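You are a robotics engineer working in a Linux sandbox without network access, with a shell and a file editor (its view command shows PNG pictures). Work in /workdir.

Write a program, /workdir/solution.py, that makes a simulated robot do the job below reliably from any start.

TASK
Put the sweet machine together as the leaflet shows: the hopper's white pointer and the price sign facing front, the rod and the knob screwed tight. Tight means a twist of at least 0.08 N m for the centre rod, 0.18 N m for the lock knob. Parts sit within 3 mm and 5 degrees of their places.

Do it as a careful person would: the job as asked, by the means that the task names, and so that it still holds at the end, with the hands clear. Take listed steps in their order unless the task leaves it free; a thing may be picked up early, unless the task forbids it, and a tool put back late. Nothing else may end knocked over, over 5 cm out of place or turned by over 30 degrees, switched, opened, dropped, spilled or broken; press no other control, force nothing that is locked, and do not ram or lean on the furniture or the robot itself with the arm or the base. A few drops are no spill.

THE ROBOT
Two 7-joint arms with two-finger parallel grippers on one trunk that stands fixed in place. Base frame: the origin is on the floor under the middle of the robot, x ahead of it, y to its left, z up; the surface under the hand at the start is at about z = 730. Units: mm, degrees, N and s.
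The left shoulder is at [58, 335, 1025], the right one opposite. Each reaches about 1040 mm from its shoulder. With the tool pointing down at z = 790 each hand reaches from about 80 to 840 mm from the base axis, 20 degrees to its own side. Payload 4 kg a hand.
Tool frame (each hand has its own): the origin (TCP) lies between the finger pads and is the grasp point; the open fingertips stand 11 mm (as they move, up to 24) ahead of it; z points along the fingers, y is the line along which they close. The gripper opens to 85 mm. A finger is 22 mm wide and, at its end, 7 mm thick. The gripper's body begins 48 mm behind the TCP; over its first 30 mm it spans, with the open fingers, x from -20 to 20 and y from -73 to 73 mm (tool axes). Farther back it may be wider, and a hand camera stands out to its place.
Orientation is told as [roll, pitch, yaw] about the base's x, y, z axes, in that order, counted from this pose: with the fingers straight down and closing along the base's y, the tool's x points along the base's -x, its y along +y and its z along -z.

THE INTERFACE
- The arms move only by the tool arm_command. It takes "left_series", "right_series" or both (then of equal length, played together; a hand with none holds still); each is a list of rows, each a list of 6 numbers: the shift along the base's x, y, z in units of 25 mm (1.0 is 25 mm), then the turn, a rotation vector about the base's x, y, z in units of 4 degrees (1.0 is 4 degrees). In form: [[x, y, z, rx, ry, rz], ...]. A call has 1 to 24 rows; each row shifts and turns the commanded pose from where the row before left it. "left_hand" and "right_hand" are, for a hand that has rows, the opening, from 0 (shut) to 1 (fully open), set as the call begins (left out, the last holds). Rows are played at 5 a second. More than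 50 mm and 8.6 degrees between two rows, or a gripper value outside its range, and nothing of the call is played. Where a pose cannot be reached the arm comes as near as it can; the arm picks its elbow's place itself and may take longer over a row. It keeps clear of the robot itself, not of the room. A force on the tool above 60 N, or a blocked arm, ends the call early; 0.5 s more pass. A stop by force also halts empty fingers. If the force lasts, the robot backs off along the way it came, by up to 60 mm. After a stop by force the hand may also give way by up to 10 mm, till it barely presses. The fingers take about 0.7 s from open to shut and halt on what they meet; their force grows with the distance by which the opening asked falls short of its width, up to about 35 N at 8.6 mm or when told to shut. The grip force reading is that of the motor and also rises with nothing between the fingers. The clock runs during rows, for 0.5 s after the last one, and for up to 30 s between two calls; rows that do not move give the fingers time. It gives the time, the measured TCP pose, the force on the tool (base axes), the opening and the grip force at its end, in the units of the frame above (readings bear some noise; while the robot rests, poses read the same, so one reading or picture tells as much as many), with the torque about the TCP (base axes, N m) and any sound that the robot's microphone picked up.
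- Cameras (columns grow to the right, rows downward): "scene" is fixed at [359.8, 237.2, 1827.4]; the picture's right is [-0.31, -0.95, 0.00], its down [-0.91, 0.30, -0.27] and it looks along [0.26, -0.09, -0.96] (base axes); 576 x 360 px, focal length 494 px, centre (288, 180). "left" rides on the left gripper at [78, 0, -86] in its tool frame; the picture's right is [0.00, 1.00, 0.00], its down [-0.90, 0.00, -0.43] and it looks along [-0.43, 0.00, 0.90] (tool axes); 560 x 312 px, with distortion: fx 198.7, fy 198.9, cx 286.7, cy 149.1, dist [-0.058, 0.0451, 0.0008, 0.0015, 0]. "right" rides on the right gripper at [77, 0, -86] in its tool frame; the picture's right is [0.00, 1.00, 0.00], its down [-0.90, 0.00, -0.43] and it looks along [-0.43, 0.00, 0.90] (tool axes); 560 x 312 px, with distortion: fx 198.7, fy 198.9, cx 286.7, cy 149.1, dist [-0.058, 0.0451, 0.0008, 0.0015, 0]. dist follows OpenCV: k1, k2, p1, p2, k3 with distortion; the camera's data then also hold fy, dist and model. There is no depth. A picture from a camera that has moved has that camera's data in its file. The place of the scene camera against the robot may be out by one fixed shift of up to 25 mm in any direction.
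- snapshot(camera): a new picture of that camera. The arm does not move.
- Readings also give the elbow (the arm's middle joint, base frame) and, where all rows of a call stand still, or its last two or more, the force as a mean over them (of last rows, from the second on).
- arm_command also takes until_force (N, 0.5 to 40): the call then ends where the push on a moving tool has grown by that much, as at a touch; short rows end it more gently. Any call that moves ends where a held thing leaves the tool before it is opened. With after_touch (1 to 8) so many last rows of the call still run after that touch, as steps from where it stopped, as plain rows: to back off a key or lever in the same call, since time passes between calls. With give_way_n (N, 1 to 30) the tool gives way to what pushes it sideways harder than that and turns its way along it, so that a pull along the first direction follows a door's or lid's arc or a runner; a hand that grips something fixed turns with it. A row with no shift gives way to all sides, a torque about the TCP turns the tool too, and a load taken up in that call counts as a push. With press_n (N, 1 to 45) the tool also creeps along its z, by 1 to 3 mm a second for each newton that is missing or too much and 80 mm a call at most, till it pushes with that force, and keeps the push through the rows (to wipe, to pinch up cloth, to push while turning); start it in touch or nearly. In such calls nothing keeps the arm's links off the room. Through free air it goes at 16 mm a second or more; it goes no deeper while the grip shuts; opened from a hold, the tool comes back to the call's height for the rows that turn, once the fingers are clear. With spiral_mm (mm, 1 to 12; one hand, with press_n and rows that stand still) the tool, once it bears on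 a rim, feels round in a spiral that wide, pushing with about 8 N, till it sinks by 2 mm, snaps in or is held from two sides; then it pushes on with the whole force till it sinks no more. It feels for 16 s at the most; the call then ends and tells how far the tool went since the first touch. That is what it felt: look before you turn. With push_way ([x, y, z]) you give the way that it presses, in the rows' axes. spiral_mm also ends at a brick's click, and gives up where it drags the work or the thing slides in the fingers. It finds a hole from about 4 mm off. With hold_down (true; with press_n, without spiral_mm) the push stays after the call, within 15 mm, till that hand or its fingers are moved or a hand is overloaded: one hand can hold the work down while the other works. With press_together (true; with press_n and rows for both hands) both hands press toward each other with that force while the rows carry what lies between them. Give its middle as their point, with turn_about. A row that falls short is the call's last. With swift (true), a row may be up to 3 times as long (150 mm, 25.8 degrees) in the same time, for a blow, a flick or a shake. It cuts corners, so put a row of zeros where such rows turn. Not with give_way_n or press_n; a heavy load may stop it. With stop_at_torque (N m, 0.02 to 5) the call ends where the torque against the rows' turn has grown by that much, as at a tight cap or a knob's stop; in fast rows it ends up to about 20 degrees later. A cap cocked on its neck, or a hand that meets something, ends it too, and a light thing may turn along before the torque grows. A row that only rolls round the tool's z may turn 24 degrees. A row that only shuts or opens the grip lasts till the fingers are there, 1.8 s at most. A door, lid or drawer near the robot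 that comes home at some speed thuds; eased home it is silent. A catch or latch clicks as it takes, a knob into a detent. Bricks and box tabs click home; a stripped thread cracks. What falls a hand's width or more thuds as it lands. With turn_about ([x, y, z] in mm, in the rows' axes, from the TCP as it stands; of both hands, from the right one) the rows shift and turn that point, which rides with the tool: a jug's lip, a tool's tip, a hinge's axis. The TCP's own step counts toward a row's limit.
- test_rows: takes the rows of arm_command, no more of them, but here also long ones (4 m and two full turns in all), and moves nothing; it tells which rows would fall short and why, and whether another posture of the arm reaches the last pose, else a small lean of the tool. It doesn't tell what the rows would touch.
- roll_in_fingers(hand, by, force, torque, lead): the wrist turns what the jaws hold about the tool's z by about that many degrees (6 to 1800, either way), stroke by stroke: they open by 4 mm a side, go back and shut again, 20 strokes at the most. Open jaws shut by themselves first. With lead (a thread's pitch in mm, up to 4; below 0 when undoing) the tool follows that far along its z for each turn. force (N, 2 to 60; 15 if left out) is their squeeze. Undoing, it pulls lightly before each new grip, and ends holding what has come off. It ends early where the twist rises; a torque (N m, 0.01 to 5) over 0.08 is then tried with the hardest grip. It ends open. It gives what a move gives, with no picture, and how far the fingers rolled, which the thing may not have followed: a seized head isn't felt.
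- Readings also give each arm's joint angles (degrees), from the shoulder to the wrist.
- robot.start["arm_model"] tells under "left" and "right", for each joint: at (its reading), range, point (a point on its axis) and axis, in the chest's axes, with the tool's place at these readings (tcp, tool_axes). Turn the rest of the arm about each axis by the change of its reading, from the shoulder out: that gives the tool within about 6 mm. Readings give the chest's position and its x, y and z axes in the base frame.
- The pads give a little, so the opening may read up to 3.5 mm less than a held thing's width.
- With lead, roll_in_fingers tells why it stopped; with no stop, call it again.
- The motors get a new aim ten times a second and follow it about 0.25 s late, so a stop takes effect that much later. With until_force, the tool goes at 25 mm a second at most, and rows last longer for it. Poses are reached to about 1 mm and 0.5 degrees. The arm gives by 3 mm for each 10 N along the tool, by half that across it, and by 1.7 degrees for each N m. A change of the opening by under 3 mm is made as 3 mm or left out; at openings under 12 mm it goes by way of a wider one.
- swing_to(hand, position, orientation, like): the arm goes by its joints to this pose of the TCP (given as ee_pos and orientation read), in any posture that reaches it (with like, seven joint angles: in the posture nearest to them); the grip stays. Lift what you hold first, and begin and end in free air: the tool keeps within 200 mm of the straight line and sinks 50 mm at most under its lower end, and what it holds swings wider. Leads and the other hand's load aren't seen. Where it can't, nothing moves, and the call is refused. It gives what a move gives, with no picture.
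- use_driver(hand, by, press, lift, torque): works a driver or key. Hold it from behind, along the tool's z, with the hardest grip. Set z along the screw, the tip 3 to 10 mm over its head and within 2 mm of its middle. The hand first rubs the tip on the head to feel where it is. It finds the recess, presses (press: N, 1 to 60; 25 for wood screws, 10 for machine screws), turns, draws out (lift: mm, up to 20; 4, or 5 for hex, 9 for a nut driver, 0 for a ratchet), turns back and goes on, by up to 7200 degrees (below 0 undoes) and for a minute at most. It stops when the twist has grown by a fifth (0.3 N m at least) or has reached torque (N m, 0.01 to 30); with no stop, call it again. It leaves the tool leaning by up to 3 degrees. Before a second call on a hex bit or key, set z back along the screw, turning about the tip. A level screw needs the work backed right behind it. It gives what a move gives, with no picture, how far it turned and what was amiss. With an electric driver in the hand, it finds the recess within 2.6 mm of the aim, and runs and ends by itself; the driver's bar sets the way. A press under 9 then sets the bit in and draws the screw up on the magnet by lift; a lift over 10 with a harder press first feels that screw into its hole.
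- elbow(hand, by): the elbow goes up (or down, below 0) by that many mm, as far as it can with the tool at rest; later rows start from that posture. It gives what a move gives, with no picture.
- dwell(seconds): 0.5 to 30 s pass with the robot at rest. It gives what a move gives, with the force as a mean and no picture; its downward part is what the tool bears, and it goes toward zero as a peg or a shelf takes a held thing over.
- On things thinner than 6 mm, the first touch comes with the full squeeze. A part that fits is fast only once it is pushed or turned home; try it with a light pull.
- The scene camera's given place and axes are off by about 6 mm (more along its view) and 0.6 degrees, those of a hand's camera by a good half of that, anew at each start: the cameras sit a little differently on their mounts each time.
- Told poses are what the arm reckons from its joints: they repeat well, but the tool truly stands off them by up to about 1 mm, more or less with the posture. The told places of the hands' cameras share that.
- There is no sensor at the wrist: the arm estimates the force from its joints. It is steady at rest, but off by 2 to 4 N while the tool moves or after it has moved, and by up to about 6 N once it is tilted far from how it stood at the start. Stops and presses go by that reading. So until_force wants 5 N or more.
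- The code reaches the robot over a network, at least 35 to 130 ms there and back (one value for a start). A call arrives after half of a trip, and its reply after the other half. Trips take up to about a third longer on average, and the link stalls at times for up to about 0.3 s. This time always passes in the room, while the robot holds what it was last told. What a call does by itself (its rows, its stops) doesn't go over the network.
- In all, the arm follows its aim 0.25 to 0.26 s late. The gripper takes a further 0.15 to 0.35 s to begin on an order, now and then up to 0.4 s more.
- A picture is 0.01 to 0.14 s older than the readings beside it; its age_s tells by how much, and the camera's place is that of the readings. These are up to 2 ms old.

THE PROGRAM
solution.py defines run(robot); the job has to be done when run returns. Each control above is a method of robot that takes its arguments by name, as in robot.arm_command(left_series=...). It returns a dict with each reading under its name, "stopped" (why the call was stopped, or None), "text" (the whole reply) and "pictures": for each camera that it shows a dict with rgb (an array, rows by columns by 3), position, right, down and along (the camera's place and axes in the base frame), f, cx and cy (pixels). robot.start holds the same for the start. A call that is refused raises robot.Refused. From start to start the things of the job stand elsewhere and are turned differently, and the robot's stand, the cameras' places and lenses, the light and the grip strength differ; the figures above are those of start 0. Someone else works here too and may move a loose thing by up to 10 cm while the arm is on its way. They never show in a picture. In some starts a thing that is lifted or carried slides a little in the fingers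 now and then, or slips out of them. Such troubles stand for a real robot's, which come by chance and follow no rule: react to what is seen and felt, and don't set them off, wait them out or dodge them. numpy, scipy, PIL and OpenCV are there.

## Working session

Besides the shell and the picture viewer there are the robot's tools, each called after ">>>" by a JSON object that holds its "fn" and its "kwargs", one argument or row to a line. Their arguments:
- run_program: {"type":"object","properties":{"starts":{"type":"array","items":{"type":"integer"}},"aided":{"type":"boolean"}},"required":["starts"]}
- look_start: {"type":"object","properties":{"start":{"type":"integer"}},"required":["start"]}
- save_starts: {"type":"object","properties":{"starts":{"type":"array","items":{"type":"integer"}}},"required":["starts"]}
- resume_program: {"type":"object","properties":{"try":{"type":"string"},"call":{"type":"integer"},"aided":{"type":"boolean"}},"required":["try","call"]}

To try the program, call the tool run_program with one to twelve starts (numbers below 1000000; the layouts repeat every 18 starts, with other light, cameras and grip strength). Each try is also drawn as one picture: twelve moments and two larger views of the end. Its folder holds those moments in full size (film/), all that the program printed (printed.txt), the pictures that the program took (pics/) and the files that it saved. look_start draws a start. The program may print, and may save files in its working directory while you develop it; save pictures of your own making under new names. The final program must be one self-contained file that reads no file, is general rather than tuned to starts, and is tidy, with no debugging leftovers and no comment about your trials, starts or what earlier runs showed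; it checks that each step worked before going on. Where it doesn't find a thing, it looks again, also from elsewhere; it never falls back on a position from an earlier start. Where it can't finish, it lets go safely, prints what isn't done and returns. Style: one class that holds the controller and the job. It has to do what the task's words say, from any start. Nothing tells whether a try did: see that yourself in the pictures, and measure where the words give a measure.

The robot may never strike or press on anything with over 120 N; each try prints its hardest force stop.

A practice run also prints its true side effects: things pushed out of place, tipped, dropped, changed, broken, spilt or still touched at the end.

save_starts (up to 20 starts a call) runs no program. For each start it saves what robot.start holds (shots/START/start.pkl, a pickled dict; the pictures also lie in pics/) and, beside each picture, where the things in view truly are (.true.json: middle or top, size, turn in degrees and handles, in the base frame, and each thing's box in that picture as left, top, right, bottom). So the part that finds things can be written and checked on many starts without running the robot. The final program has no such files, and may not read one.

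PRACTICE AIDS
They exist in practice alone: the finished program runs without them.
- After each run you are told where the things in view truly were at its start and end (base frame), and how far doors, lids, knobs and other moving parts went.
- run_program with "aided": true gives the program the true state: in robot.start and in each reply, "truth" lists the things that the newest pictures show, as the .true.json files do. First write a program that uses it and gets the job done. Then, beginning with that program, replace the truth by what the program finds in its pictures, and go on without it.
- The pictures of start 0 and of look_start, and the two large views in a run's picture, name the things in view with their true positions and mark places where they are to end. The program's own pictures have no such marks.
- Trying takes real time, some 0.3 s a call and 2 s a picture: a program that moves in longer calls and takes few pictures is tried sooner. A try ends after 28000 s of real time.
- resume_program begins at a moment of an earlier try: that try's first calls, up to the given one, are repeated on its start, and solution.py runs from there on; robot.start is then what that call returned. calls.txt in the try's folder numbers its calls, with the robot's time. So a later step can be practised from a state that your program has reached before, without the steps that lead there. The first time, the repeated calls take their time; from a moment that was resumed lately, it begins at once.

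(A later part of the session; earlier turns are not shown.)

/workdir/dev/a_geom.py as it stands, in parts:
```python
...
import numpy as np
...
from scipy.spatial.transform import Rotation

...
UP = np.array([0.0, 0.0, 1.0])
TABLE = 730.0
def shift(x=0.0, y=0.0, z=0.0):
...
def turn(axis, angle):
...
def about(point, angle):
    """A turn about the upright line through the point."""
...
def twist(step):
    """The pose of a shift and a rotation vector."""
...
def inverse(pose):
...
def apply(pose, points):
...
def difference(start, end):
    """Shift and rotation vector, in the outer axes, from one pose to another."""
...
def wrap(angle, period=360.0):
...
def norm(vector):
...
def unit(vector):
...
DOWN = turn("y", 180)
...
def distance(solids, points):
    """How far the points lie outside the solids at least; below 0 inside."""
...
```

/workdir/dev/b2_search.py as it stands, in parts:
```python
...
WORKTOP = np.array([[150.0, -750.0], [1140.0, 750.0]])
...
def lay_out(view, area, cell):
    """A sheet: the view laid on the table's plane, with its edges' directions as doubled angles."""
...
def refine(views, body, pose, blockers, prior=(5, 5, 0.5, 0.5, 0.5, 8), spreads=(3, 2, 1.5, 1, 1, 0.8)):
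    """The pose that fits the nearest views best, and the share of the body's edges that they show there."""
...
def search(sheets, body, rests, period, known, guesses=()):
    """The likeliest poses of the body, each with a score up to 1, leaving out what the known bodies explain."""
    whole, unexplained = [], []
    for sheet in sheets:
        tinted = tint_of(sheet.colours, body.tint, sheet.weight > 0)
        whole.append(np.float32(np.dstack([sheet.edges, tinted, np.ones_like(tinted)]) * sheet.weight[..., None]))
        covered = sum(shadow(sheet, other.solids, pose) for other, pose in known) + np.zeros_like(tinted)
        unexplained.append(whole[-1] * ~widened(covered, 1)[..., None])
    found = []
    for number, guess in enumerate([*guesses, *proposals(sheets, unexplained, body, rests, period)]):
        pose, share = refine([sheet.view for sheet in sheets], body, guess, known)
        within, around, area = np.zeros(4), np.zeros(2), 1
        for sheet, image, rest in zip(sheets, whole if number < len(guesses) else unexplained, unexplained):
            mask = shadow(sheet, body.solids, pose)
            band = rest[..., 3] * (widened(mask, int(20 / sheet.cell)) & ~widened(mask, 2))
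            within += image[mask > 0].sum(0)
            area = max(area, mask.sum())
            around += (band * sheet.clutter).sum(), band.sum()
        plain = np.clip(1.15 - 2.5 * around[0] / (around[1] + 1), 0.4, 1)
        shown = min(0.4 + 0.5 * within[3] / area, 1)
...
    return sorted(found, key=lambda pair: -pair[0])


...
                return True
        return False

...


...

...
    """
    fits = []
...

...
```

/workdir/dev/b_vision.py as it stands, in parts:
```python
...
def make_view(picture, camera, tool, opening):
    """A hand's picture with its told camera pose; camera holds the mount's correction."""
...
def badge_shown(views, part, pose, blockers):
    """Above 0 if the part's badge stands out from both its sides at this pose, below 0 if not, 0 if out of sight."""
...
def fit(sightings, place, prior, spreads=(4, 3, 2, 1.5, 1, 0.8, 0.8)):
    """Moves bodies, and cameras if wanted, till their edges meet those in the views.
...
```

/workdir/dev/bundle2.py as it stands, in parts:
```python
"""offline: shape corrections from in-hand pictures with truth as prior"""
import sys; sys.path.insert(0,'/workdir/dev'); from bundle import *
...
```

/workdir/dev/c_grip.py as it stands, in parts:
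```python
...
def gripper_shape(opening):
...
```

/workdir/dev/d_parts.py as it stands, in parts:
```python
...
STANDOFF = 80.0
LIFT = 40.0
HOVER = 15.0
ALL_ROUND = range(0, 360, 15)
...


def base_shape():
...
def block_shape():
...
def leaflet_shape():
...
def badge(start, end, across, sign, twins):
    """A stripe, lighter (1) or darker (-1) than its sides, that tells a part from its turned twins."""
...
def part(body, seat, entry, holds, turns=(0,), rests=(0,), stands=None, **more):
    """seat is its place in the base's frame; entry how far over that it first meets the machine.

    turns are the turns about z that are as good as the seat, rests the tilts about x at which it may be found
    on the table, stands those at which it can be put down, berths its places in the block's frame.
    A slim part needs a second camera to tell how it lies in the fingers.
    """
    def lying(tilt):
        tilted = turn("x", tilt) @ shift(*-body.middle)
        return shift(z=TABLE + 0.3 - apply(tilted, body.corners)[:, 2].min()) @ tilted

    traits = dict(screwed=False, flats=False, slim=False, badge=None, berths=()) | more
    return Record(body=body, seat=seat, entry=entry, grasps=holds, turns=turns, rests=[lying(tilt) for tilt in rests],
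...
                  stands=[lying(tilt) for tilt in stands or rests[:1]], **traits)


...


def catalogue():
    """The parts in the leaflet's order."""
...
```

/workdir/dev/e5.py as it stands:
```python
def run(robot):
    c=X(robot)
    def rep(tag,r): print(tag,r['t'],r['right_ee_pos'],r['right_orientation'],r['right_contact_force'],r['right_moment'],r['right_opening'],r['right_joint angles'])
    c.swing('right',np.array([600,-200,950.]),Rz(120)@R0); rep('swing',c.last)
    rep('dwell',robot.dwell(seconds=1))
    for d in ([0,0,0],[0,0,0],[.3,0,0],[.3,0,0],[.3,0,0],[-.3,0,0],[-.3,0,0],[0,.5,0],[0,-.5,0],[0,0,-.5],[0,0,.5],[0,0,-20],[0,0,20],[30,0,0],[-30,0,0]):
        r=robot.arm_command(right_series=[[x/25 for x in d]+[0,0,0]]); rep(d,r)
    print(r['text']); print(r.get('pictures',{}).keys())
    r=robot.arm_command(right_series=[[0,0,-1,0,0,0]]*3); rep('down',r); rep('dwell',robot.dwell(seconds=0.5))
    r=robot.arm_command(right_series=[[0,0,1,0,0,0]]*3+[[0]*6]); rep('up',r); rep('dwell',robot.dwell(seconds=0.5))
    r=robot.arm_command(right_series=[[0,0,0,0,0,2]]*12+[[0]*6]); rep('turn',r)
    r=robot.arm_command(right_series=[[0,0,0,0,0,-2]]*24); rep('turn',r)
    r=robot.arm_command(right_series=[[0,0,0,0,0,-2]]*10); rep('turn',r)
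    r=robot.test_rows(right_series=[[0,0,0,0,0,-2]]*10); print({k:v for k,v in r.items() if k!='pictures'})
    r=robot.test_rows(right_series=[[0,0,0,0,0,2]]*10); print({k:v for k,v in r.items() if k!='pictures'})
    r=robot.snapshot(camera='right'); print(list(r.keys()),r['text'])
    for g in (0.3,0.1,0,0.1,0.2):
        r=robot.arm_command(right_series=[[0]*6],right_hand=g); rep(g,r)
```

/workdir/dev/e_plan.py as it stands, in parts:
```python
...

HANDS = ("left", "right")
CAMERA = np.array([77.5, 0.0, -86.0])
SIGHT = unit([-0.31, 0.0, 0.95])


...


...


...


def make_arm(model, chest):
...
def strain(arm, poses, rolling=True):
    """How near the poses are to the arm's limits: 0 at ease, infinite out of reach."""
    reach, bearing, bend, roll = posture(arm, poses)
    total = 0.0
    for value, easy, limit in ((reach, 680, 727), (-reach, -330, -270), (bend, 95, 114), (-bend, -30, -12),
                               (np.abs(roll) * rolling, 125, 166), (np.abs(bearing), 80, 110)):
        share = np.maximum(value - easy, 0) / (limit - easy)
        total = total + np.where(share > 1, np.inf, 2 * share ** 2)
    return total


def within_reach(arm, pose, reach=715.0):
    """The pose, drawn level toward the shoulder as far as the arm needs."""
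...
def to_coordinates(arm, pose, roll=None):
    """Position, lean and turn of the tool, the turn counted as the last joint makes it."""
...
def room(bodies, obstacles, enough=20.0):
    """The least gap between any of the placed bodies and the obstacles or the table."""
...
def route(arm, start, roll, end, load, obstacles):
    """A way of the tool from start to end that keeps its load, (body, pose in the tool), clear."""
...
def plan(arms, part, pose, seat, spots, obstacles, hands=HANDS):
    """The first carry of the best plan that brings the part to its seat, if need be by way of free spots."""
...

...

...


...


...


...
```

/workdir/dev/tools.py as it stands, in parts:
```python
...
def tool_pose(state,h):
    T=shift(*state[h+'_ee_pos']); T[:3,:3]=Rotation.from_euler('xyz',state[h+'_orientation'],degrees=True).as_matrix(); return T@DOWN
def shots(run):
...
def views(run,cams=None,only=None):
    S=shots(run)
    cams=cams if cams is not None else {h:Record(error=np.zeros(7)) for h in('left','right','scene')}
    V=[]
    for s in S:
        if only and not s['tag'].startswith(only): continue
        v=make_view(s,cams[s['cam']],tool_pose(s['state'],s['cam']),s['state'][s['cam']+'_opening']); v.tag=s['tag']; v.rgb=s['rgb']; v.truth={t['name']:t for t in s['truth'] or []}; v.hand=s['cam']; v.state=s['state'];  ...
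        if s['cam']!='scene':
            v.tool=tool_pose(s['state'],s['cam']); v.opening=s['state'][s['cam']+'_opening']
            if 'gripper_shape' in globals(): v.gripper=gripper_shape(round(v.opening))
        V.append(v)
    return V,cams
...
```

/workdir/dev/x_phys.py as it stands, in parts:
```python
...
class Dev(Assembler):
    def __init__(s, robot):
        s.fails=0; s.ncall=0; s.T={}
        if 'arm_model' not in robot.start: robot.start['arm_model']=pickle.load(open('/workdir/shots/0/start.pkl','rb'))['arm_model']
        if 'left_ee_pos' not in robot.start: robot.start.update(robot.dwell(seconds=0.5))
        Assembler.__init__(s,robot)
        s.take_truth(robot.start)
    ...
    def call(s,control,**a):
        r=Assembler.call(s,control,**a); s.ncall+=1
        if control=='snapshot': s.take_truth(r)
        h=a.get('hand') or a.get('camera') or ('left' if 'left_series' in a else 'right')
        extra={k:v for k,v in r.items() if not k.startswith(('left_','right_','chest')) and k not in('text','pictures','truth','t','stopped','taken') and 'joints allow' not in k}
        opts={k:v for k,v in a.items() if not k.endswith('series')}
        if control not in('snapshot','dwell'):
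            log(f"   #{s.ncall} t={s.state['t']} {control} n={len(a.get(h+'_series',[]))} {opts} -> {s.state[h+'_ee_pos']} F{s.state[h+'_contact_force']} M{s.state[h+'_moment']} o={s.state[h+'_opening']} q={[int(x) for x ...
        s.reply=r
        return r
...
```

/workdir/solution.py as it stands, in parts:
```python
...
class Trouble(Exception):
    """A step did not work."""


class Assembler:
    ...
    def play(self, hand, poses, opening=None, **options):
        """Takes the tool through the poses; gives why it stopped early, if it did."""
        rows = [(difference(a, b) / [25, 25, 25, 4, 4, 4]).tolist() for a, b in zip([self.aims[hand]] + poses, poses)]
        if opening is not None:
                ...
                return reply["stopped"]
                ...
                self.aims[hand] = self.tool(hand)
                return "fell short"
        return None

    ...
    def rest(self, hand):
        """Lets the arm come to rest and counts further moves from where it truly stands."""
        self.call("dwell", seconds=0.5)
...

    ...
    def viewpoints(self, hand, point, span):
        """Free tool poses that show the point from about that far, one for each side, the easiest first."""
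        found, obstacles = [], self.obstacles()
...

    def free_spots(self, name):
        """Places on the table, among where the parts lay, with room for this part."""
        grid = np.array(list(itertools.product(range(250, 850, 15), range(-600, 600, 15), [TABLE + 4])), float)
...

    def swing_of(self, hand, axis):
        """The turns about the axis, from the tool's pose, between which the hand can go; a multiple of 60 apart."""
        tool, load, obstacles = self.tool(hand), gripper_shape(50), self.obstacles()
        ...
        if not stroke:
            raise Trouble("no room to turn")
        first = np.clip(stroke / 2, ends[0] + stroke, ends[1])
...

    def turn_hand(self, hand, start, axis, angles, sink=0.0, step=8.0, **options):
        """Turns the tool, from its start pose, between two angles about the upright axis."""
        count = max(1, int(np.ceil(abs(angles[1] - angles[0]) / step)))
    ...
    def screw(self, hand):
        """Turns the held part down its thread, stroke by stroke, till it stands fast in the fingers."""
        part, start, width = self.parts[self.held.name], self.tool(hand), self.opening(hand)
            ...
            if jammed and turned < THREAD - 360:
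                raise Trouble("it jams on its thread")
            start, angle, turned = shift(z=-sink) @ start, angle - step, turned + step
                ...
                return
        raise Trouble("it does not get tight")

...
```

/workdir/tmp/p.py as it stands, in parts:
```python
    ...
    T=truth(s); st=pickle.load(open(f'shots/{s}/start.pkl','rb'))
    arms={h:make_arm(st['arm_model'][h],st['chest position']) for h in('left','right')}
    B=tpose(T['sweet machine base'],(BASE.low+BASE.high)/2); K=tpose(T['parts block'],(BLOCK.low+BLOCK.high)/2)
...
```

```bash
cd /workdir; export OMP_NUM_THREADS=1
cat > dev/g_ctl.py <<'E'


# ---------------------------------------------------------------- the robot and the job

CAMERA = np.array([77.5, 0.0, -86.0])
SIGHT = unit([-0.31, 0.0, 0.95])
SURVEY = np.array([(520, 440), (700, 330), (480, 220), (660, 90), (480, -40)])
THREAD = 6 * 360
PITCH = 1.0


class Trouble(Exception):
    """A step did not work."""


class Assembler:
    def __init__(self, robot):
        self.robot = robot
        self.state = dict(robot.start)
        self.arms = {hand: make_arm(robot.start["arm_model"][hand], robot.start["chest position"]) for hand in HANDS}
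        self.aims = {hand: self.tool(hand) for hand in HANDS}
        self.cameras = {hand: Record(error=np.zeros(7)) for hand in HANDS}
        self.parts = catalogue()
        self.things = fixtures() | self.parts
        self.poses = {}  # of the things on the table
        self.seated = {}  # the poses of the mounted parts in the base's frame
        self.missing = {}  # where things that have to be found again were last
        self.held = None
        self.working = "right"  # the other hand is parked
        self.table = None  # an outline within which there is table for sure

    # ------------------------------------------------------------ moving

    def call(self, control, **arguments):
        try:
            reply = getattr(self.robot, control)(**arguments)
        except self.robot.Refused as refusal:
            raise Trouble(f"refused: {refusal}") from refusal
        self.state.update(reply)
        return reply

    def tool(self, hand):
        pose = shift(*self.state[hand + "_ee_pos"])
        pose[:3, :3] = Rotation.from_euler("xyz", self.state[hand + "_orientation"], degrees=True).as_matrix()
        return pose @ DOWN

    def opening(self, hand):
        return self.state[hand + "_opening"]

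    def play(self, hand, poses, opening=None, **options):
        """Takes the tool through the poses; gives why it stopped early, if it did."""
        rows = [(difference(a, b) / [25, 25, 25, 4, 4, 4]).tolist() for a, b in zip([self.aims[hand]] + poses, poses)]
        if opening is not None:
            options[hand + "_hand"] = float(np.clip(opening / 85, 0, 1))
        size = int(np.ceil(len(rows) / np.ceil(len(rows) / 24)))
        for first in range(0, len(rows), size):
            reply = self.call("arm_command", **{hand + "_series": rows[first:first + size]}, **options)
            stop = reply["stopped"] or (any("out of reach" in key for key in reply) and "fell short")
            self.aims[hand] = self.tool(hand) if stop else poses[min(first + size, len(rows)) - 1]
            if stop and "left the tool" in stop:
                raise Trouble("it slipped from the fingers")
            if stop:
                return stop
        return None

    def glide(self, hand, target, step=30.0, angle=6.0, **options):
        start = self.aims[hand]
        change = difference(start, target)
        count = max(1, int(np.ceil(max(norm(change[:3]) / step, norm(change[3:]) / angle))))
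        poses = []
        for share in np.arange(1, count + 1) / count:
            pose = twist(change * share)
            pose[:3, :3] = pose[:3, :3] @ start[:3, :3]
            poses.append(shift(*start[:3, 3]) @ pose)
        return self.play(hand, poses, **options)

    def rest(self, hand):
        """Lets the arm come to rest and counts further moves from where it truly stands."""
        self.call("dwell", seconds=0.5)
        self.aims[hand] = self.tool(hand)

    def settle(self, hand, target, within=0.4, tries=3):
        """Brings the tool onto a near target, as exactly as it goes."""
        for _ in range(tries):
            error = difference(self.tool(hand), target)
            if norm(error[:3]) < within and norm(error[3:]) < within:
                return
            self.glide(hand, target, step=10)
            self.rest(hand)

    def lower(self, hand, goal, beyond=3.0):
        """Lowers the tool gently to the goal, or beyond, till it touches; gives how far it stays over the goal."""
        self.glide(hand, shift(z=-beyond) @ goal, step=1.0, until_force=6)
        self.rest(hand)
        return self.tool(hand)[2, 3] - goal[2, 3]

    def grip(self, hand, opening):
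        self.play(hand, [self.aims[hand]], opening)
        return self.opening(hand)

    def placed(self, without=None):
        """The bodies on the table and in the machine, with their poses."""
        poses = self.poses | {name: self.poses["base"] @ seat for name, seat in self.seated.items()}
        return [(self.things[name].body, pose) for name, pose in poses.items() if name != without]

    def load(self, hand):
        """The bodies that move with the tool, with their poses in it."""
        load = [(gripper_shape(round(self.opening(hand))), np.eye(4))]
        if self.held and self.held.hand == hand:
            load.append((self.parts[self.held.name].body, self.held.offset))
        return load

    def obstacles(self, hand):
        other = other_hand(hand)
        return self.placed() + [(body, self.tool(other) @ offset) for body, offset in self.load(other)]

    def travel(self, hand, target, opening=None):
        """Goes to the target through free air."""
        for _ in range(3):
            roll = self.state[hand + "_joint angles"][6] * self.arms[hand].roll_sign
            poses = route(self.arms[hand], self.aims[hand], roll, target, self.load(hand), self.obstacles(hand))
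            if poses is None:
                raise Trouble(f"no free way for the {hand} hand")
            stop = self.play(hand, poses + [target])
            if stop not in (None, "fell short"):
                raise Trouble(stop)
            if stop or abs(self.state[hand + "_joint angles"][2]) > 40:
                self.call("elbow", hand=hand, by=200)
                self.aims[hand] = self.tool(hand)
            if stop is None:
                if opening is not None and abs(opening - self.opening(hand)) > 3:
                    self.grip(hand, opening)
                return
        raise Trouble(f"the {hand} hand does not get there")

    def park(self, hand):
        side = side_of(hand)
        self.travel(hand, shift(420, side * 520, TABLE + 330) @ turn("z", 180 + side * 27) @ DOWN, 85)

    def use(self, hand):
        """Makes room for this hand to work."""
        if self.working != hand:
            self.park(self.working)
        self.working = hand

    # ------------------------------------------------------------ looking

    def view_in(self, reply, hand):
        return make_view(reply["pictures"][hand], self.cameras[hand], self.tool(hand), self.opening(hand))

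    def look(self, hand):
        self.rest(hand)
        return self.view_in(self.call("snapshot", camera=hand), hand)

    def viewpoints(self, hand, point, span, leans=range(-20, 51, 10)):
        """Free tool poses that show the point from about that far, one for each side, the easiest first."""
        found, obstacles = [], self.obstacles(hand)
        for facing in range(0, 360, 30):
            poses = np.array([looking_at(point, facing, lean, span + more) for more in (0, 40, 80) for lean in leans])
            costs = strain(self.arms[hand], poses) + [more + (lean / 30) ** 2 for more in range(3) for lean in leans]
            for cost, pose in sorted(zip(costs, poses), key=lambda pair: pair[0]):
                if np.isfinite(cost) and room([(gripper_shape(85), pose)], obstacles, 35.0) >= 35:
                    found.append(Record(cost=cost, pose=pose, facing=facing, side=-turn("z", facing)[:3, 0]))
                    break
        return sorted(found, key=lambda viewpoint: viewpoint.cost)

    def look_round(self, point, span, count, hand=None):
        """Views of the point from several sides."""
        if hand is None:
            hand = min(HANDS, key=lambda hand: norm(point - self.arms[hand].shoulder) - 100 * (hand == self.working))
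        self.use(hand)
        viewpoints = self.viewpoints(hand, point, span, range(-10, 51, 10))
        chosen, views = viewpoints[:1], []
        while len(chosen) < min(count, len(viewpoints)):
            chosen.append(max(viewpoints, key=lambda one: min(
                abs(wrap(one.facing - other.facing)) or -np.inf for other in chosen) - 8 * one.cost))
        for viewpoint in sorted(chosen, key=lambda one: to_coordinates(self.arms[hand], one.pose)[5]):
            self.travel(hand, viewpoint.pose, 85)
            views.append(self.look(hand))
        return views

    def look_from(self, hand, point, side, span, leans):
        """A view of the point from that side, as near as the hand can stand there; none if it can't."""
        viewpoints = self.viewpoints(hand, point, span, leans)
        if hand != self.working:
            viewpoints = [one for one in viewpoints if one.side[1] * side_of(hand) > 0.4]
        if not viewpoints:
            return []
        self.travel(hand, min(viewpoints, key=lambda one: one.cost - 6 * one.side @ side).pose, 85)
        views = [self.look(hand)]
        if hand != self.working:
            self.park(hand)
        return views

    def scan(self, offset=(0, 0)):
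        """Views of the whole table from high up."""
        views = []
        for hand in HANDS:
            self.use(hand)
            side = side_of(hand)
            for x, y in (SURVEY + offset) * [1, side] + [0, min(60 * side, 0)]:
                self.travel(hand, within_reach(self.arms[hand], looking_at((x, y, TABLE), 90 * side, 18, 430)), 85)
                views.append(self.look(hand))
        return views

    # ------------------------------------------------------------ finding things

    def survey(self):
        """Finds the base, corrects the cameras' mounts on it, and finds all else."""
        views = [self.view_in(self.robot.start, hand) for hand in HANDS] + self.scan()
        sheets = [lay_out(view, WORKTOP, 6.0) for view in views]
        for name in ("base", "leaflet"):
            self.poses[name] = self.candidates(name, sheets)[0][1]
        self.calibrate(views)
        sheets = [lay_out(view, WORKTOP, 3.0) for view in views]
        found = {}
        for name in SEARCH_ORDER:
            found[name] = self.candidates(name, sheets)
            self.poses[name] = found[name][0][1]
        for name in SEARCH_ORDER:
            if not self.decide(name, found[name], views):
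                self.missing[name] = self.poses.pop(name)
        self.table = cv2.convexHull(np.float32([pose[:2, 3] for name, pose in self.poses.items() if name != "leaflet"]))

    def calibrate(self, views):
        guess, body = self.poses["base"], self.things["base"].body
        for hand in HANDS[::-1]:
            views = views + self.look_round(apply(guess, [20, -25, 40]), 260, 4, hand)

        def place(x):
            self.cameras["left"].error, self.cameras["right"].error = x[3:10], x[10:]
            return [guess @ shift(*x[:2]) @ turn("z", x[2])] * len(views)

        x, share = fit([(view, body, ()) for view in views], place, [10, 10, 5] + [3, 3, 4, 0.4, 0.4, 0.4, 0.3] * 2,
                       (4, 4, 3, 3, 2, 2, 1.5, 1.5, 1, 1, 0.8, 0.8))
        if share < 0.35:
            raise Trouble("the base is not found")
        self.poses["base"] = place(x)[0]

    def candidates(self, name, sheets, guesses=()):
        thing = self.things[name]
        guesses = [*guesses, *(self.poses["block"] @ berth for berth in thing.berths if "block" in self.poses)]
        return search(sheets, thing.body, thing.rests, thing.period, self.placed(name), guesses)

    def candidates_near(self, name, point, radius, span, guesses=()):
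        views = self.look_round(point, span, 3)
        sheets = [lay_out(view, point[:2] + [[-radius], [radius]], 3.0) for view in views]
        return self.candidates(name, sheets, guesses) if views else [], views

    def decide(self, name, found, views):
        """Settles on one of the candidates, after closer looks if they leave a doubt. Tells whether there was one."""
        thing, looked, closer = self.things[name], [], []
        if convincing(thing, found) and self.orient(name, found[0][1], views):
            return True
        for score, pose in found:
            middle = apply(pose, thing.body.middle)
            if len(looked) < 3 and score > 0.6 * found[0][0] and all(norm(middle - other) > 50 for other in looked):
                looked.append(middle)
                self.poses[name] = pose
                near, views = self.candidates_near(name, middle, norm(thing.body.high - thing.body.low), 240, [pose])
                closer += [(score, pose, views) for score, pose in near[:1]]
                if near and near[0][0] > 0.55:
                    break
        score, pose, views = max(closer, key=lambda entry: entry[0], default=(0, None, None))
        if score > 0.33:
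            self.orient(name, pose, views)
        return score > 0.33

    def orient(self, name, pose, views):
        """Notes the thing's pose, choosing among its twins by its badge. Tells whether no doubt is left."""
        thing = self.things[name]
        self.poses[name] = pose
        if not thing.badge:
            return True
        before = self.missing.get(name, pose)
        twins = sorted((pose @ twin for twin in thing.badge.twins), key=lambda twin: norm(difference(before, twin)[3:]))
        shown = [badge_shown(views, thing, twin, self.placed(name)) for twin in twins]
        self.poses[name] = twins[np.argmax(np.array(shown) - np.arange(len(twins)) / 1000)]
        return max(shown) > 0.1

    def relocate(self, name):
        """Looks for a missing thing round where it was last, then all over the table."""
        last = apply(self.missing[name], self.things[name].body.middle)
        done = self.decide(name, *self.candidates_near(name, np.r_[last[:2], TABLE + 20], 210, 340))
        for offset in ((0, 0), (-130, 60), (70, -60)):
            if not done:
                self.poses.pop(name, None)
                views = self.scan(offset)
                done = self.decide(name, self.candidates(name, [lay_out(view, WORKTOP, 3.0) for view in views]), views)
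        if not done:
            self.poses.pop(name, None)
            raise LookupError(f"the {name} is not found")
        del self.missing[name]

    def confirm(self, name, views):
        """Refines a part's pose from near views; the last of them has to show it where it is expected."""
        body, before, others = self.parts[name].body, self.poses[name], self.placed(name)
        pose, _ = refine(views, body, before, others, (4, 4, 0.6, 1.5, 1.5, 5), (5, 4, 3, 2, 1.5, 1, 1))
        _, share = refine(views[-1:], body, pose, others, (0.5,) * 6, (1.5, 1.2))
        if share < 0.4 or norm(apply(pose, body.middle) - apply(before, body.middle)) > 8:
            self.missing[name] = self.poses.pop(name)
            raise Trouble("it is not where it was")
        self.poses[name] = pose

    def machine_in(self, view, cover):
        """The base's pose as this view shows it and the parts on it, and the share of their edges met."""
        items = [(self.things["base"].body, np.eye(4))]
        items += [(self.parts[name].body, seat) for name, seat in self.seated.items()]
        base = shift(z=TABLE - self.poses["base"][2, 3]) @ self.poses["base"]
        sightings = [(view, body, cover + [(other, base @ seat) for other, seat in items if other is not body])
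                     for body, _ in items]
        x, share = fit(sightings, lambda x: [base @ twist([*x[:3], 0, 0, x[3]]) @ seat for _, seat in items],
                       (2, 2, 0.7, 1), (4, 3, 2, 1.5, 1, 1, 0.8))
        return base @ twist([*x[:3], 0, 0, x[3]]), share

    def measure(self, name, pose, views, pivot, prior, starts, cover=()):
        """Fits a part at the machine. Gives its pose and the base's, as the first view has them, and its share.

        The part may have moved about the pivot, a pose, by about the prior from one of the starts.
        """
        body, cover = self.parts[name].body, list(cover)
        bases, shares = zip(*(self.machine_in(view, cover + [(body, pose)]) for view in views))
        if max(shares) < 0.3:
            self.missing["base"] = self.poses["base"]
            raise Trouble("the base is not where it was")
        self.poses["base"] = bases[0]
        frames = [base @ inverse(bases[0]) for base in bases]
        sightings = [(view, body, cover * (view is not views[0]) + self.placed(name)) for view in views]
        return fit_part(sightings, frames, pose, pivot, prior, starts)

    def measure_held(self, second):
        """Finds how the part lies in the fingers and where the machine is, with the other hand's help if wanted."""
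        held = self.held
        part, views = self.parts[held.name], [self.look(held.hand)]
        tool = self.tool(held.hand)
        if second:
            side = -self.poses["base"][:3, 1] if part.badge else tool[:3, 1] * np.sign(tool[1, 1]) * -side_of(held.hand)
            views += self.look_from(other_hand(held.hand), apply(tool @ held.offset, part.body.middle), side, 280,
                                    (-45, -35, -25))
        cover = [(gripper_shape(round(self.opening(held.hand))), tool)]
        pose, share = self.measure(held.name, tool @ held.offset, views, tool, (3, 0.7, 3, 1.5, 4, 1.5), SLIDES, cover)
        held.offset = inverse(tool) @ pose
        if share < 0.3:
            raise Trouble("it does not lie in the fingers as it should")
        if part.badge and len(views) > 1:
            shown = [badge_shown(views, part, pose @ twin, cover + self.placed()) for twin in part.badge.twins]
            if max(shown) > max(shown[0], 0) + 0.05:
                twin = part.badge.twins[np.argmax(shown)]
                held.offset, held.origin = held.offset @ twin, held.origin @ twin
                raise Trouble("it is the wrong way round")

    def free_spots(self, name):
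        """Places on the table, among where the parts lay, with room for this part."""
        grid = np.array(list(itertools.product(range(250, 850, 15), range(-600, 600, 15), [TABLE + 4])), float)
        grid = grid[[cv2.pointPolygonTest(self.table, point[:2], True) > 10 for point in grid]]
        body = self.parts[name].body
        free = np.min([distance(other.solids, apply(inverse(pose), grid)) for other, pose in self.placed(name)], 0)
        free -= norm((body.high - body.low)[:2]) / 2
        spots = []
        for _ in range(4):
            best = np.argmax(np.minimum(free, 70) - norm(grid[:, :2] - [500, -50]) / 20)
            if free[best] < 20:
                break
            spots.append(grid[best, :2])
            free[norm(grid - grid[best]) < 120] = -np.inf
        return spots

    # ------------------------------------------------------------ handling parts

    def take(self, name, carry):
        hand, grasp = carry.hand, carry.grasp
        self.use(hand)
        self.travel(hand, self.poses[name] @ carry.approach @ shift(z=-STANDOFF), 85)
        views = [self.look(hand)]
        self.confirm(name, views)
        self.grip(hand, grasp.opening)
        self.glide(hand, self.poses[name] @ carry.approach @ shift(z=-25), step=4, until_force=10)
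        self.confirm(name, views + [self.look(hand)])
        origin = self.poses[name]
        target = origin @ carry.approach
        self.settle(hand, target @ shift(z=-25), 0.7, 2)
        self.missing[name] = self.poses.pop(name)
        self.glide(hand, target, step=2, until_force=8)
        self.rest(hand)
        if norm(difference(self.tool(hand), target)[:3]) > 3:
            raise Trouble("the fingers meet something")
        self.settle(hand, target, 0.7, 2)
        if not -4.5 < self.grip(hand, grasp.width - 13) - grasp.width < 3:
            raise Trouble("the fingers miss it")
        self.held = Record(name=name, hand=hand, grasp=grasp, offset=inverse(grasp.pose), origin=origin,
                           width=self.opening(hand))
        del self.missing[name]
        if self.glide(hand, shift(z=self.way_out()) @ target, step=4, until_force=25):
            raise Trouble("it does not come free")

    def way_out(self):
        """How far the held part has to rise to be free of the table or the machine."""
        part = self.parts[self.held.name]
        x, y, z = apply(inverse(self.poses["base"] @ part.seat) @ self.tool(self.held.hand), self.held.offset[:3, 3])
        return max(part.entry + HOVER - z, 5) if np.hypot(x, y) < 15 and z > -10 else LIFT

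    def holding(self):
        return abs(self.opening(self.held.hand) - self.held.width) < min(3, self.held.width / 2)

    def bring(self, pose):
        """Carries the held part to a pose: up first, then across."""
        hand, target = self.held.hand, pose @ inverse(self.held.offset)
        raised = shift(z=max(target[2, 3] - self.aims[hand][2, 3], 0)) @ self.aims[hand]
        self.travel(hand, within_reach(self.arms[hand], raised, 722))
        self.travel(hand, target)
        if not self.holding():
            raise Trouble("it slipped from the fingers")

    def let_go(self, way):
        """Opens the fingers and draws them away by a shift in the base's axes."""
        hand = self.held.hand
        self.grip(hand, self.held.grasp.opening)
        self.held = None
        self.glide(hand, shift(*way) @ self.aims[hand], step=5, until_force=15)

    def put_down(self, pose):
        held, body = self.held, self.parts[self.held.name].body
        self.bring(shift(z=30) @ pose)
        view = self.look(held.hand)
        seen, _ = fit_part([(view, body, ())], [np.eye(4)], view.tool @ held.offset, view.tool,
                           (2, 0.7, 2, 1.5, 4, 1.5), SLIDES)
        held.offset = inverse(view.tool) @ seen
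        goal = pose @ inverse(held.offset)
        self.glide(held.hand, shift(z=15) @ goal, step=5, until_force=8)
        self.lower(held.hand, goal, 6.0)
        self.poses[held.name] = pose
        self.let_go(-50 * goal[:3, 2])

    def put_in(self, carry):
        name, hand = self.held.name, self.held.hand
        part, seat = self.parts[name], inverse(self.poses["base"]) @ carry.target
        self.bring(shift(z=part.entry + HOVER) @ carry.target)
        self.insert(seat, carry.drop)
        if part.screwed:
            self.screw(hand)
        self.let_go((max(part.entry - carry.drop, 25) + HOVER) * UP)
        self.missing[name] = self.poses["base"] @ seat
        self.check(name, hand, seat)

    def insert(self, seat, drop):
        """Lowers the held part to its seat, or drop over it. Where it catches, it is lifted and tried a little aside."""
        hand, part = self.held.hand, self.parts[self.held.name]
        keyed = part.period > 1
        chances, caught, home = first_chances(np.zeros(3), 1.2, keyed), part.entry + 1, drop + 2.8
        for peck in range(36):
            if peck % 6 == 0:
                self.measure_held(part.slim or peck == 6)
                frame = self.poses["base"] @ seat
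                hold = inverse(self.held.offset)
            if peck == 0 and part.screwed:
                aside = shift(*4.5 * unit(self.tool(hand)[:2, 1])) @ frame @ hold
                self.settle(hand, shift(z=part.entry + 6) @ aside)
                caught = self.lower(hand, aside, 0.0)
                home = caught - 2.3
                self.glide(hand, shift(z=4) @ self.aims[hand])
            x, y, yaw = likeliest(chances, keyed)
            goal = frame @ shift(x, y) @ turn("z", yaw) @ hold
            self.settle(hand, shift(z=caught + 3) @ goal, tries=2)
            left = self.lower(hand, goal, 3.0 if drop == 0 else -drop)
            if not self.holding():
                raise Trouble("it slipped from the fingers")
            if left < home:
                return
            tried = difference(np.eye(4), inverse(frame) @ self.tool(hand) @ self.held.offset)[[0, 1, 5]]
            if left < min(caught, part.entry) - 8:
                chances = first_chances(tried, 0.6, keyed)
            chances, caught = after_miss(chances, tried, keyed), left
            self.glide(hand, shift(z=3) @ self.aims[hand])
        raise Trouble("it does not go in")

    def swing_of(self, hand, axis):
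        """The turns about the axis, from the tool's pose, between which the hand can go; a multiple of 60 apart."""
        tool, load, obstacles = self.tool(hand), gripper_shape(50), self.placed()
        ends = []
        for way in (-10, 10):
            angle = 0
            while abs(angle) < 300:
                pose = about(axis, angle + way) @ tool
                if strain(self.arms[hand], pose) > 2.6 or room([(load, shift(z=8) @ pose)], obstacles, 5.0) < 3:
                    break
                angle += way
            ends.append(angle)
        stroke = min((ends[1] - ends[0]) // 60 * 60, 240)
        if not stroke:
            raise Trouble("no room to turn")
        first = np.clip(stroke / 2, ends[0] + stroke, ends[1])
        return first, first - stroke

    def turn_hand(self, hand, start, axis, angles, sink=0.0, step=8.0, **options):
        """Turns the tool, from its start pose, between two angles about the upright axis."""
        count = max(1, int(np.ceil(abs(angles[1] - angles[0]) / step)))
        poses = [shift(z=-sink * share) @ about(axis, angles[0] + (angles[1] - angles[0]) * share) @ start
                 for share in np.arange(1, count + 1) / count]
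        return self.play(hand, poses, **options)

    def screw(self, hand):
        """Turns the held part down its thread, stroke by stroke, till it stands fast in the fingers."""
        part, start, width = self.parts[self.held.name], self.tool(hand), self.opening(hand)
        axis = (start @ self.held.offset)[:3, 3]
        first, last = self.swing_of(hand, axis)
        angle, turned, twists = 0, 0, []
        while turned < THREAD + 1400:
            if angle == last:
                self.grip(hand, width + 12)
                self.turn_hand(hand, start, axis, (last, first), step=20, swift=True)
                self.rest(hand)
                self.settle(hand, about(axis, first) @ start, 1.0)
                self.grip(hand, 0)
                if not self.holding():
                    raise Trouble("it is not on its thread")
                angle = first
            step = min(angle - last, 20 if turned > THREAD - 600 else 120)
            sink = step / 360 * PITCH * (turned < THREAD + 180)
            jammed = self.turn_hand(hand, start, axis, (angle, angle - step), sink, stop_at_torque=0.7)
            if jammed and turned < THREAD - 360:
                raise Trouble("it jams on its thread")
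            start, angle, turned = shift(z=-sink) @ start, angle - step, turned + step
            if turned > THREAD - 600:
                twists.append(self.state[hand + "_moment"][2])
            spread = part.flats and turned > THREAD - 360 and self.opening(hand) > width + 0.8
            slipping = turned > THREAD + 420 and np.mean(twists[-12:]) > np.mean(twists[:12]) + 0.1
            if jammed or spread or slipping:
                return
        raise Trouble("it does not get tight")

    def check(self, name, hand, seat):
        """Looks whether the part that was let go sits in its seat."""
        part, views = self.parts[name], [self.look(hand)]
        expected = self.poses["base"] @ seat
        self.poses[name] = expected
        views += self.look_from(hand, apply(expected, part.body.middle), -self.poses["base"][:3, 1], 200, (-20, -10, 0))
        del self.poses[name]
        pose, share = self.measure(name, expected, views, expected @ shift(*part.body.middle), (1, 1, 3, 2, 2, 2),
                                   [(0, 0, height, 0, 0, 0) for height in (0, 6, 12)])
        if share < 0.3:
            raise Trouble("it is not in its seat")
        del self.missing[name]
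        error = difference(*(there @ shift(*part.body.middle) for there in (self.poses["base"] @ seat, pose)))
        if norm(error[:3]) > 3 or norm(error[3:5 + (part.period > 1)]) > 5:
            self.poses[name] = pose
            raise Trouble("it does not sit right")
        self.seated[name] = inverse(self.poses["base"]) @ pose

    # ------------------------------------------------------------ the job

    def get_clear(self):
        """After a trouble: puts back what is still held and draws the hand away."""
        hand = self.working
        self.rest(hand)
        if self.held and self.holding():
            try:
                if not self.glide(hand, shift(z=self.way_out()) @ self.aims[hand], step=2, until_force=12):
                    self.put_down(self.held.origin)
            except Trouble:
                self.rest(hand)
        if self.held:
            self.missing[self.held.name] = self.tool(hand) @ self.held.offset
            self.held = None
        self.grip(hand, self.opening(hand) + 14)
        self.glide(hand, self.aims[hand] @ shift(z=-40), step=5, until_force=15)
        raised = shift(z=max(TABLE + 250 - self.aims[hand][2, 3], 20)) @ self.aims[hand]
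        self.glide(hand, within_reach(self.arms[hand], raised), step=20)

    def mount(self, name):
        part = self.parts[name]
        for _ in range(12):
            try:
                for thing in ("base", name):
                    if thing in self.missing:
                        self.relocate(thing)
                carry = plan(self.arms, part, self.poses[name], self.poses["base"] @ part.seat, self.free_spots(name),
                             self.placed(name))
                if carry is None:
                    raise LookupError(f"there is no way to take the {name}")
                self.take(name, carry)
                if carry.final:
                    self.put_in(carry)
                    return
                self.put_down(carry.target)
            except Trouble as trouble:
                print(f"{name}: {trouble}; trying again")
                self.get_clear()
        raise LookupError(f"the {name} cannot be mounted")

    def assemble(self):
        try:
            self.survey()
            for name in self.parts:
                self.mount(name)
            print("The sweet machine is together.")
        except (Trouble, LookupError) as trouble:
            print(f"Stopped: {trouble}. Not mounted:", ", ".join(name for name in self.parts if name not in self.seated))
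        try:
            self.park(self.working)
        except Trouble as trouble:
            print("The hand is not parked:", trouble)
E
python - <<'E'
import sys; sys.path.insert(0,'tmp'); from ed import *
p='dev/b2_search.py'
sub(p,'        found.append((share * plain * shown * (0.2 + 0.8 * within[2] / (within[3] + 1)), pose))','        expected = 1.25 if number < len(guesses) else 1.0\n        found.append((share * plain * shown * expected * (0.2 + 0.8 * within[2] / (within[3] + 1)), pose))')
open(p,'a').write('''

def convincing(thing, found):
    """Whether the best candidate is good and has no rival that lies or stands otherwise."""
    def same(pose):
        for twin in thing.badge.twins if thing.badge else [np.eye(4)]:
            change = difference(*(there @ shift(*thing.body.middle) for there in (found[0][1] @ twin, pose)))
            if norm(change[:3]) < 8 and norm([*change[3:5], wrap(change[5], thing.period)]) < 12:
                return True
        return False

    return bool(found) and found[0][0] > 0.5 and all(same(pose) for score, pose in found if score > 0.85 * found[0][0])


def fit_part(sightings, frames, pose, pivot, prior, starts):
    """The pose that fits best from any of the starts, steps about the pivot, and its share; the first is preferred.

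    frames take a pose from the first view's reckoning to that of each view.
    """
    fits = []
    for number, start in enumerate(starts):
        def place(step):
            return [frame @ pivot @ twist(step + start) @ inverse(pivot) @ pose for frame in frames]

        step, share = fit(sightings, place, prior, (4, 3, 2, 1.5, 1, 1, 0.8, 0.8))
        fits.append((share + 0.03 * (number == 0), place(step)[0], share))
    return max(fits, key=lambda entry: entry[0])[1:]
''')
p='dev/d_parts.py'
sub(p,'''    return Record(body=body, seat=seat, entry=entry, grasps=holds, turns=turns, rests=[lying(tilt) for tilt in rests],
                  stands=[lying(tilt) for tilt in stands or rests[:1]], **traits)
''','''    return Record(body=body, seat=seat, entry=entry, grasps=holds, turns=turns, rests=[lying(tilt) for tilt in rests],
                  period=1 if turns is ALL_ROUND else 360 / len(turns),
                  stands=[lying(tilt) for tilt in stands or rests[:1]], **traits)


def fixtures():
    """The things that stay where they are."""
    shapes = dict(base=base_shape(), leaflet=leaflet_shape(), block=block_shape())
    return {name: Record(body=body, rests=[shift(z=TABLE)], period=360, badge=None, berths=())
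            for name, body in shapes.items()}
''')
sub(p,'ALL_ROUND = range(0, 360, 15)\n','''ALL_ROUND = range(0, 360, 15)
SEARCH_ORDER = ("block", "hopper", "domed lid", "dosing wheel", "catch dish", "stirrer", "lock knob", "small ring",
                "large ring", "coin plate", "coin box", "globe", "chute plate", "centre rod", "price sign")
SLIDES = [(0, 0, depth, 0, angle, 0) for depth, angle in ((0, 0), (4, 0), (8, 0), (3, 6), (3, -6))]
''')
p='dev/e_plan.py'
sub(p,'''HANDS = ("left", "right")

''','''HANDS = ("left", "right")
CAMERA = np.array([77.5, 0.0, -86.0])
SIGHT = unit([-0.31, 0.0, 0.95])


def other_hand(hand):
    return HANDS[hand == "left"]


def side_of(hand):
    return 1 if hand == "left" else -1


def looking_at(point, facing, lean, span):
    """The tool's pose whose camera has the point before it, over the fingers."""
    return shift(*point) @ turn("z", facing) @ turn("y", lean) @ DOWN @ shift(*-(CAMERA + span * SIGHT))

''')
open(p,'a').write('''

# ---------------------------------------------------------------- feeling for a seat
# The chances are kept on a grid of errors in x, y and yaw.

ERRORS = np.stack(np.meshgrid(np.arange(-6, 6.1, 0.3), np.arange(-6, 6.1, 0.3), np.arange(-5, 5.1, 0.5), indexing="ij"), -1)


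def first_chances(centre, spread, keyed):
    return (1 + (((ERRORS - centre) / [spread, spread, 1.5 if keyed else 0.1]) ** 2).sum(-1) / 4) ** -3.5


def after_miss(chances, tried, keyed):
    return chances * (1 - 0.9 * np.exp(-(((ERRORS - tried) * [1 / 0.8, 1 / 0.8, keyed / 1.0]) ** 2).sum(-1) ** 2))


def likeliest(chances, keyed):
    summed = gaussian_filter(chances, (1.2, 1.2, 0.8 * keyed))
    return ERRORS[np.unravel_index(summed.argmax(), summed.shape)]
''')
sub('dev/g_ctl.py','CAMERA = np.array([77.5, 0.0, -86.0])\nSIGHT = unit([-0.31, 0.0, 0.95])\n','')
sub('dev/a_geom.py','from scipy.spatial','from scipy.ndimage import gaussian_filter\nfrom scipy.spatial')
E
grep -h -o "the held thing[^{]*" runs/016*/log.txt | sort | uniq -c | head; grep -h "left the tool" runs/016*/log.txt | cut -c1-260 | head -20
```

```text
      6 the held thing left the tool; the commanded pose is now the 
      1 the held thing left the tool; the commanded pose is now the  
      4 the held thing left the tool; the commanded pose is now the measured one
   #369 t=547.6 arm_command n=5 {} -> [425.2, 226.0, 802.8] F[0.1, -1.2, -0.3] M[0.05, 0.07, 0.01] o=0.0 q=[51, 62, -16, 48, 15, 69, 40] stopped in row 5 (right hand): the held thing left the tool; the commanded pose is now the 
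   #297 t=461.9 arm_command n=23 {} -> [793.6, -302.2, 1028.5] F[2.6, 2.6, -0.8] M[-0.34, 0.16, 0.03] o=0.0 q=[-4, 50, -12, 34, 4, 76, 14] stopped in row 7 (right hand): the held thing left the tool; the commanded pose is now the {'heard': 'thud'}
TROUBLE dosing wheel stopped in row 7 (right hand): the held thing left the tool; the commanded pose is now the measured one
   #347 t=524.8 arm_command n=4 {} -> [478.2, 14.6, 799.7] F[-1.4, 1.5, -0.7] M[-0.23, -0.33, -0.04] o=0.0 q=[42, 46, 4, 85, -4, 48, -111] stopped in row 4 (right hand): the held thing left the tool; the commanded pose is now the 
   #280 t=403.3 arm_command n=18 {} -> [613.7, -329.6, 938.4] F[-0.2, 0.2, 0.1] M[-0.22, -0.06, 0.21] o=0.0 q=[2, 37, 5, 72, -3, 69, 50] stopped in row 4 (right hand): the held thing left the tool; the commanded pose is now the {'heard': 'thud'}
TROUBLE dosing wheel stopped in row 4 (right hand): the held thing left the tool; the commanded pose is now the measured one
   #537 t=811.9 arm_command n=24 {} -> [468.9, 227.2, 1001.7] F[1.4, 0.6, 0.2] M[-0.1, 0.12, 0.01] o=0.0 q=[-3, 19, -24, 93, 8, 69, 77] stopped in row 6 (left hand): the held thing left the tool; the commanded pose is now the  {'heard': 'thud'}
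TROUBLE small ring stopped in row 6 (left hand): the held thing left the tool; the commanded pose is now the measured one
   #101 t=154.5 arm_command n=5 {} -> [590.4, -387.7, 849.1] F[-0.4, 0.4, -0.3] M[0.05, 0.04, 0.04] o=41.2 q=[14, 45, 6, 85, 30, 57, -116] stopped in row 5 (right hand): the held thing left the tool; the commanded pose is now the 
   #108 t=154.9 arm_command n=15 {} -> [607.5, -413.7, 970.1] F[0.5, -1.2, -0.5] M[-0.01, -0.07, 0.02] o=0.0 q=[16, 52, 48, 51, -19, 96, -116] stopped in row 4 (right hand): the held thing left the tool; the commanded pose is now the 
TROUBLE coin box stopped in row 4 (right hand): the held thing left the tool; the commanded pose is now the measured one
```

```bash
cd /workdir; df -h . | tail -1; du -sh runs; ls runs/016_start0/pics | head -12; ls runs/016_start0/pics | wc -l; head -12 runs/016_start0/calls.txt; python - <<'E'
import sys; sys.path.insert(0,'dev'); from tools import *
S=shots('016_start0'); print(len(S),[ (s.get('call'),s['cam']) for s in S[:6]]); print([k for k in S[3]])
E
```

```text
/dev/vda        252G  2.6G   79G   4% /
1.1G	runs
000_left.json
000_left.png
000_right.json
000_right.png
000_scene.json
000_scene.png
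006_left.json
006_left.png
010_left.json
010_left.png
013_left.json
013_left.png
78
1 3.6 s arm_command
2 6.8 s arm_command
3 10.0 s arm_command
4 11.1 s dwell
5 11.2 s snapshot
6 13.2 s arm_command
7 14.3 s dwell
8 14.4 s snapshot
9 16.6 s arm_command
10 17.7 s dwell
11 17.8 s snapshot
12 19.9 s arm_command
36 [(None, 'left'), (None, 'right'), (5, 'left'), (8, 'left'), (11, 'left'), (14, 'left')]
['position', 'right', 'down', 'along', 'f', 'cx', 'cy', 'fy', 'dist', 'model', 'age_s', 'rgb', 'cam', 'tag', 'truth', 'state', 'poses', 'seated', 'held', 'call']
```

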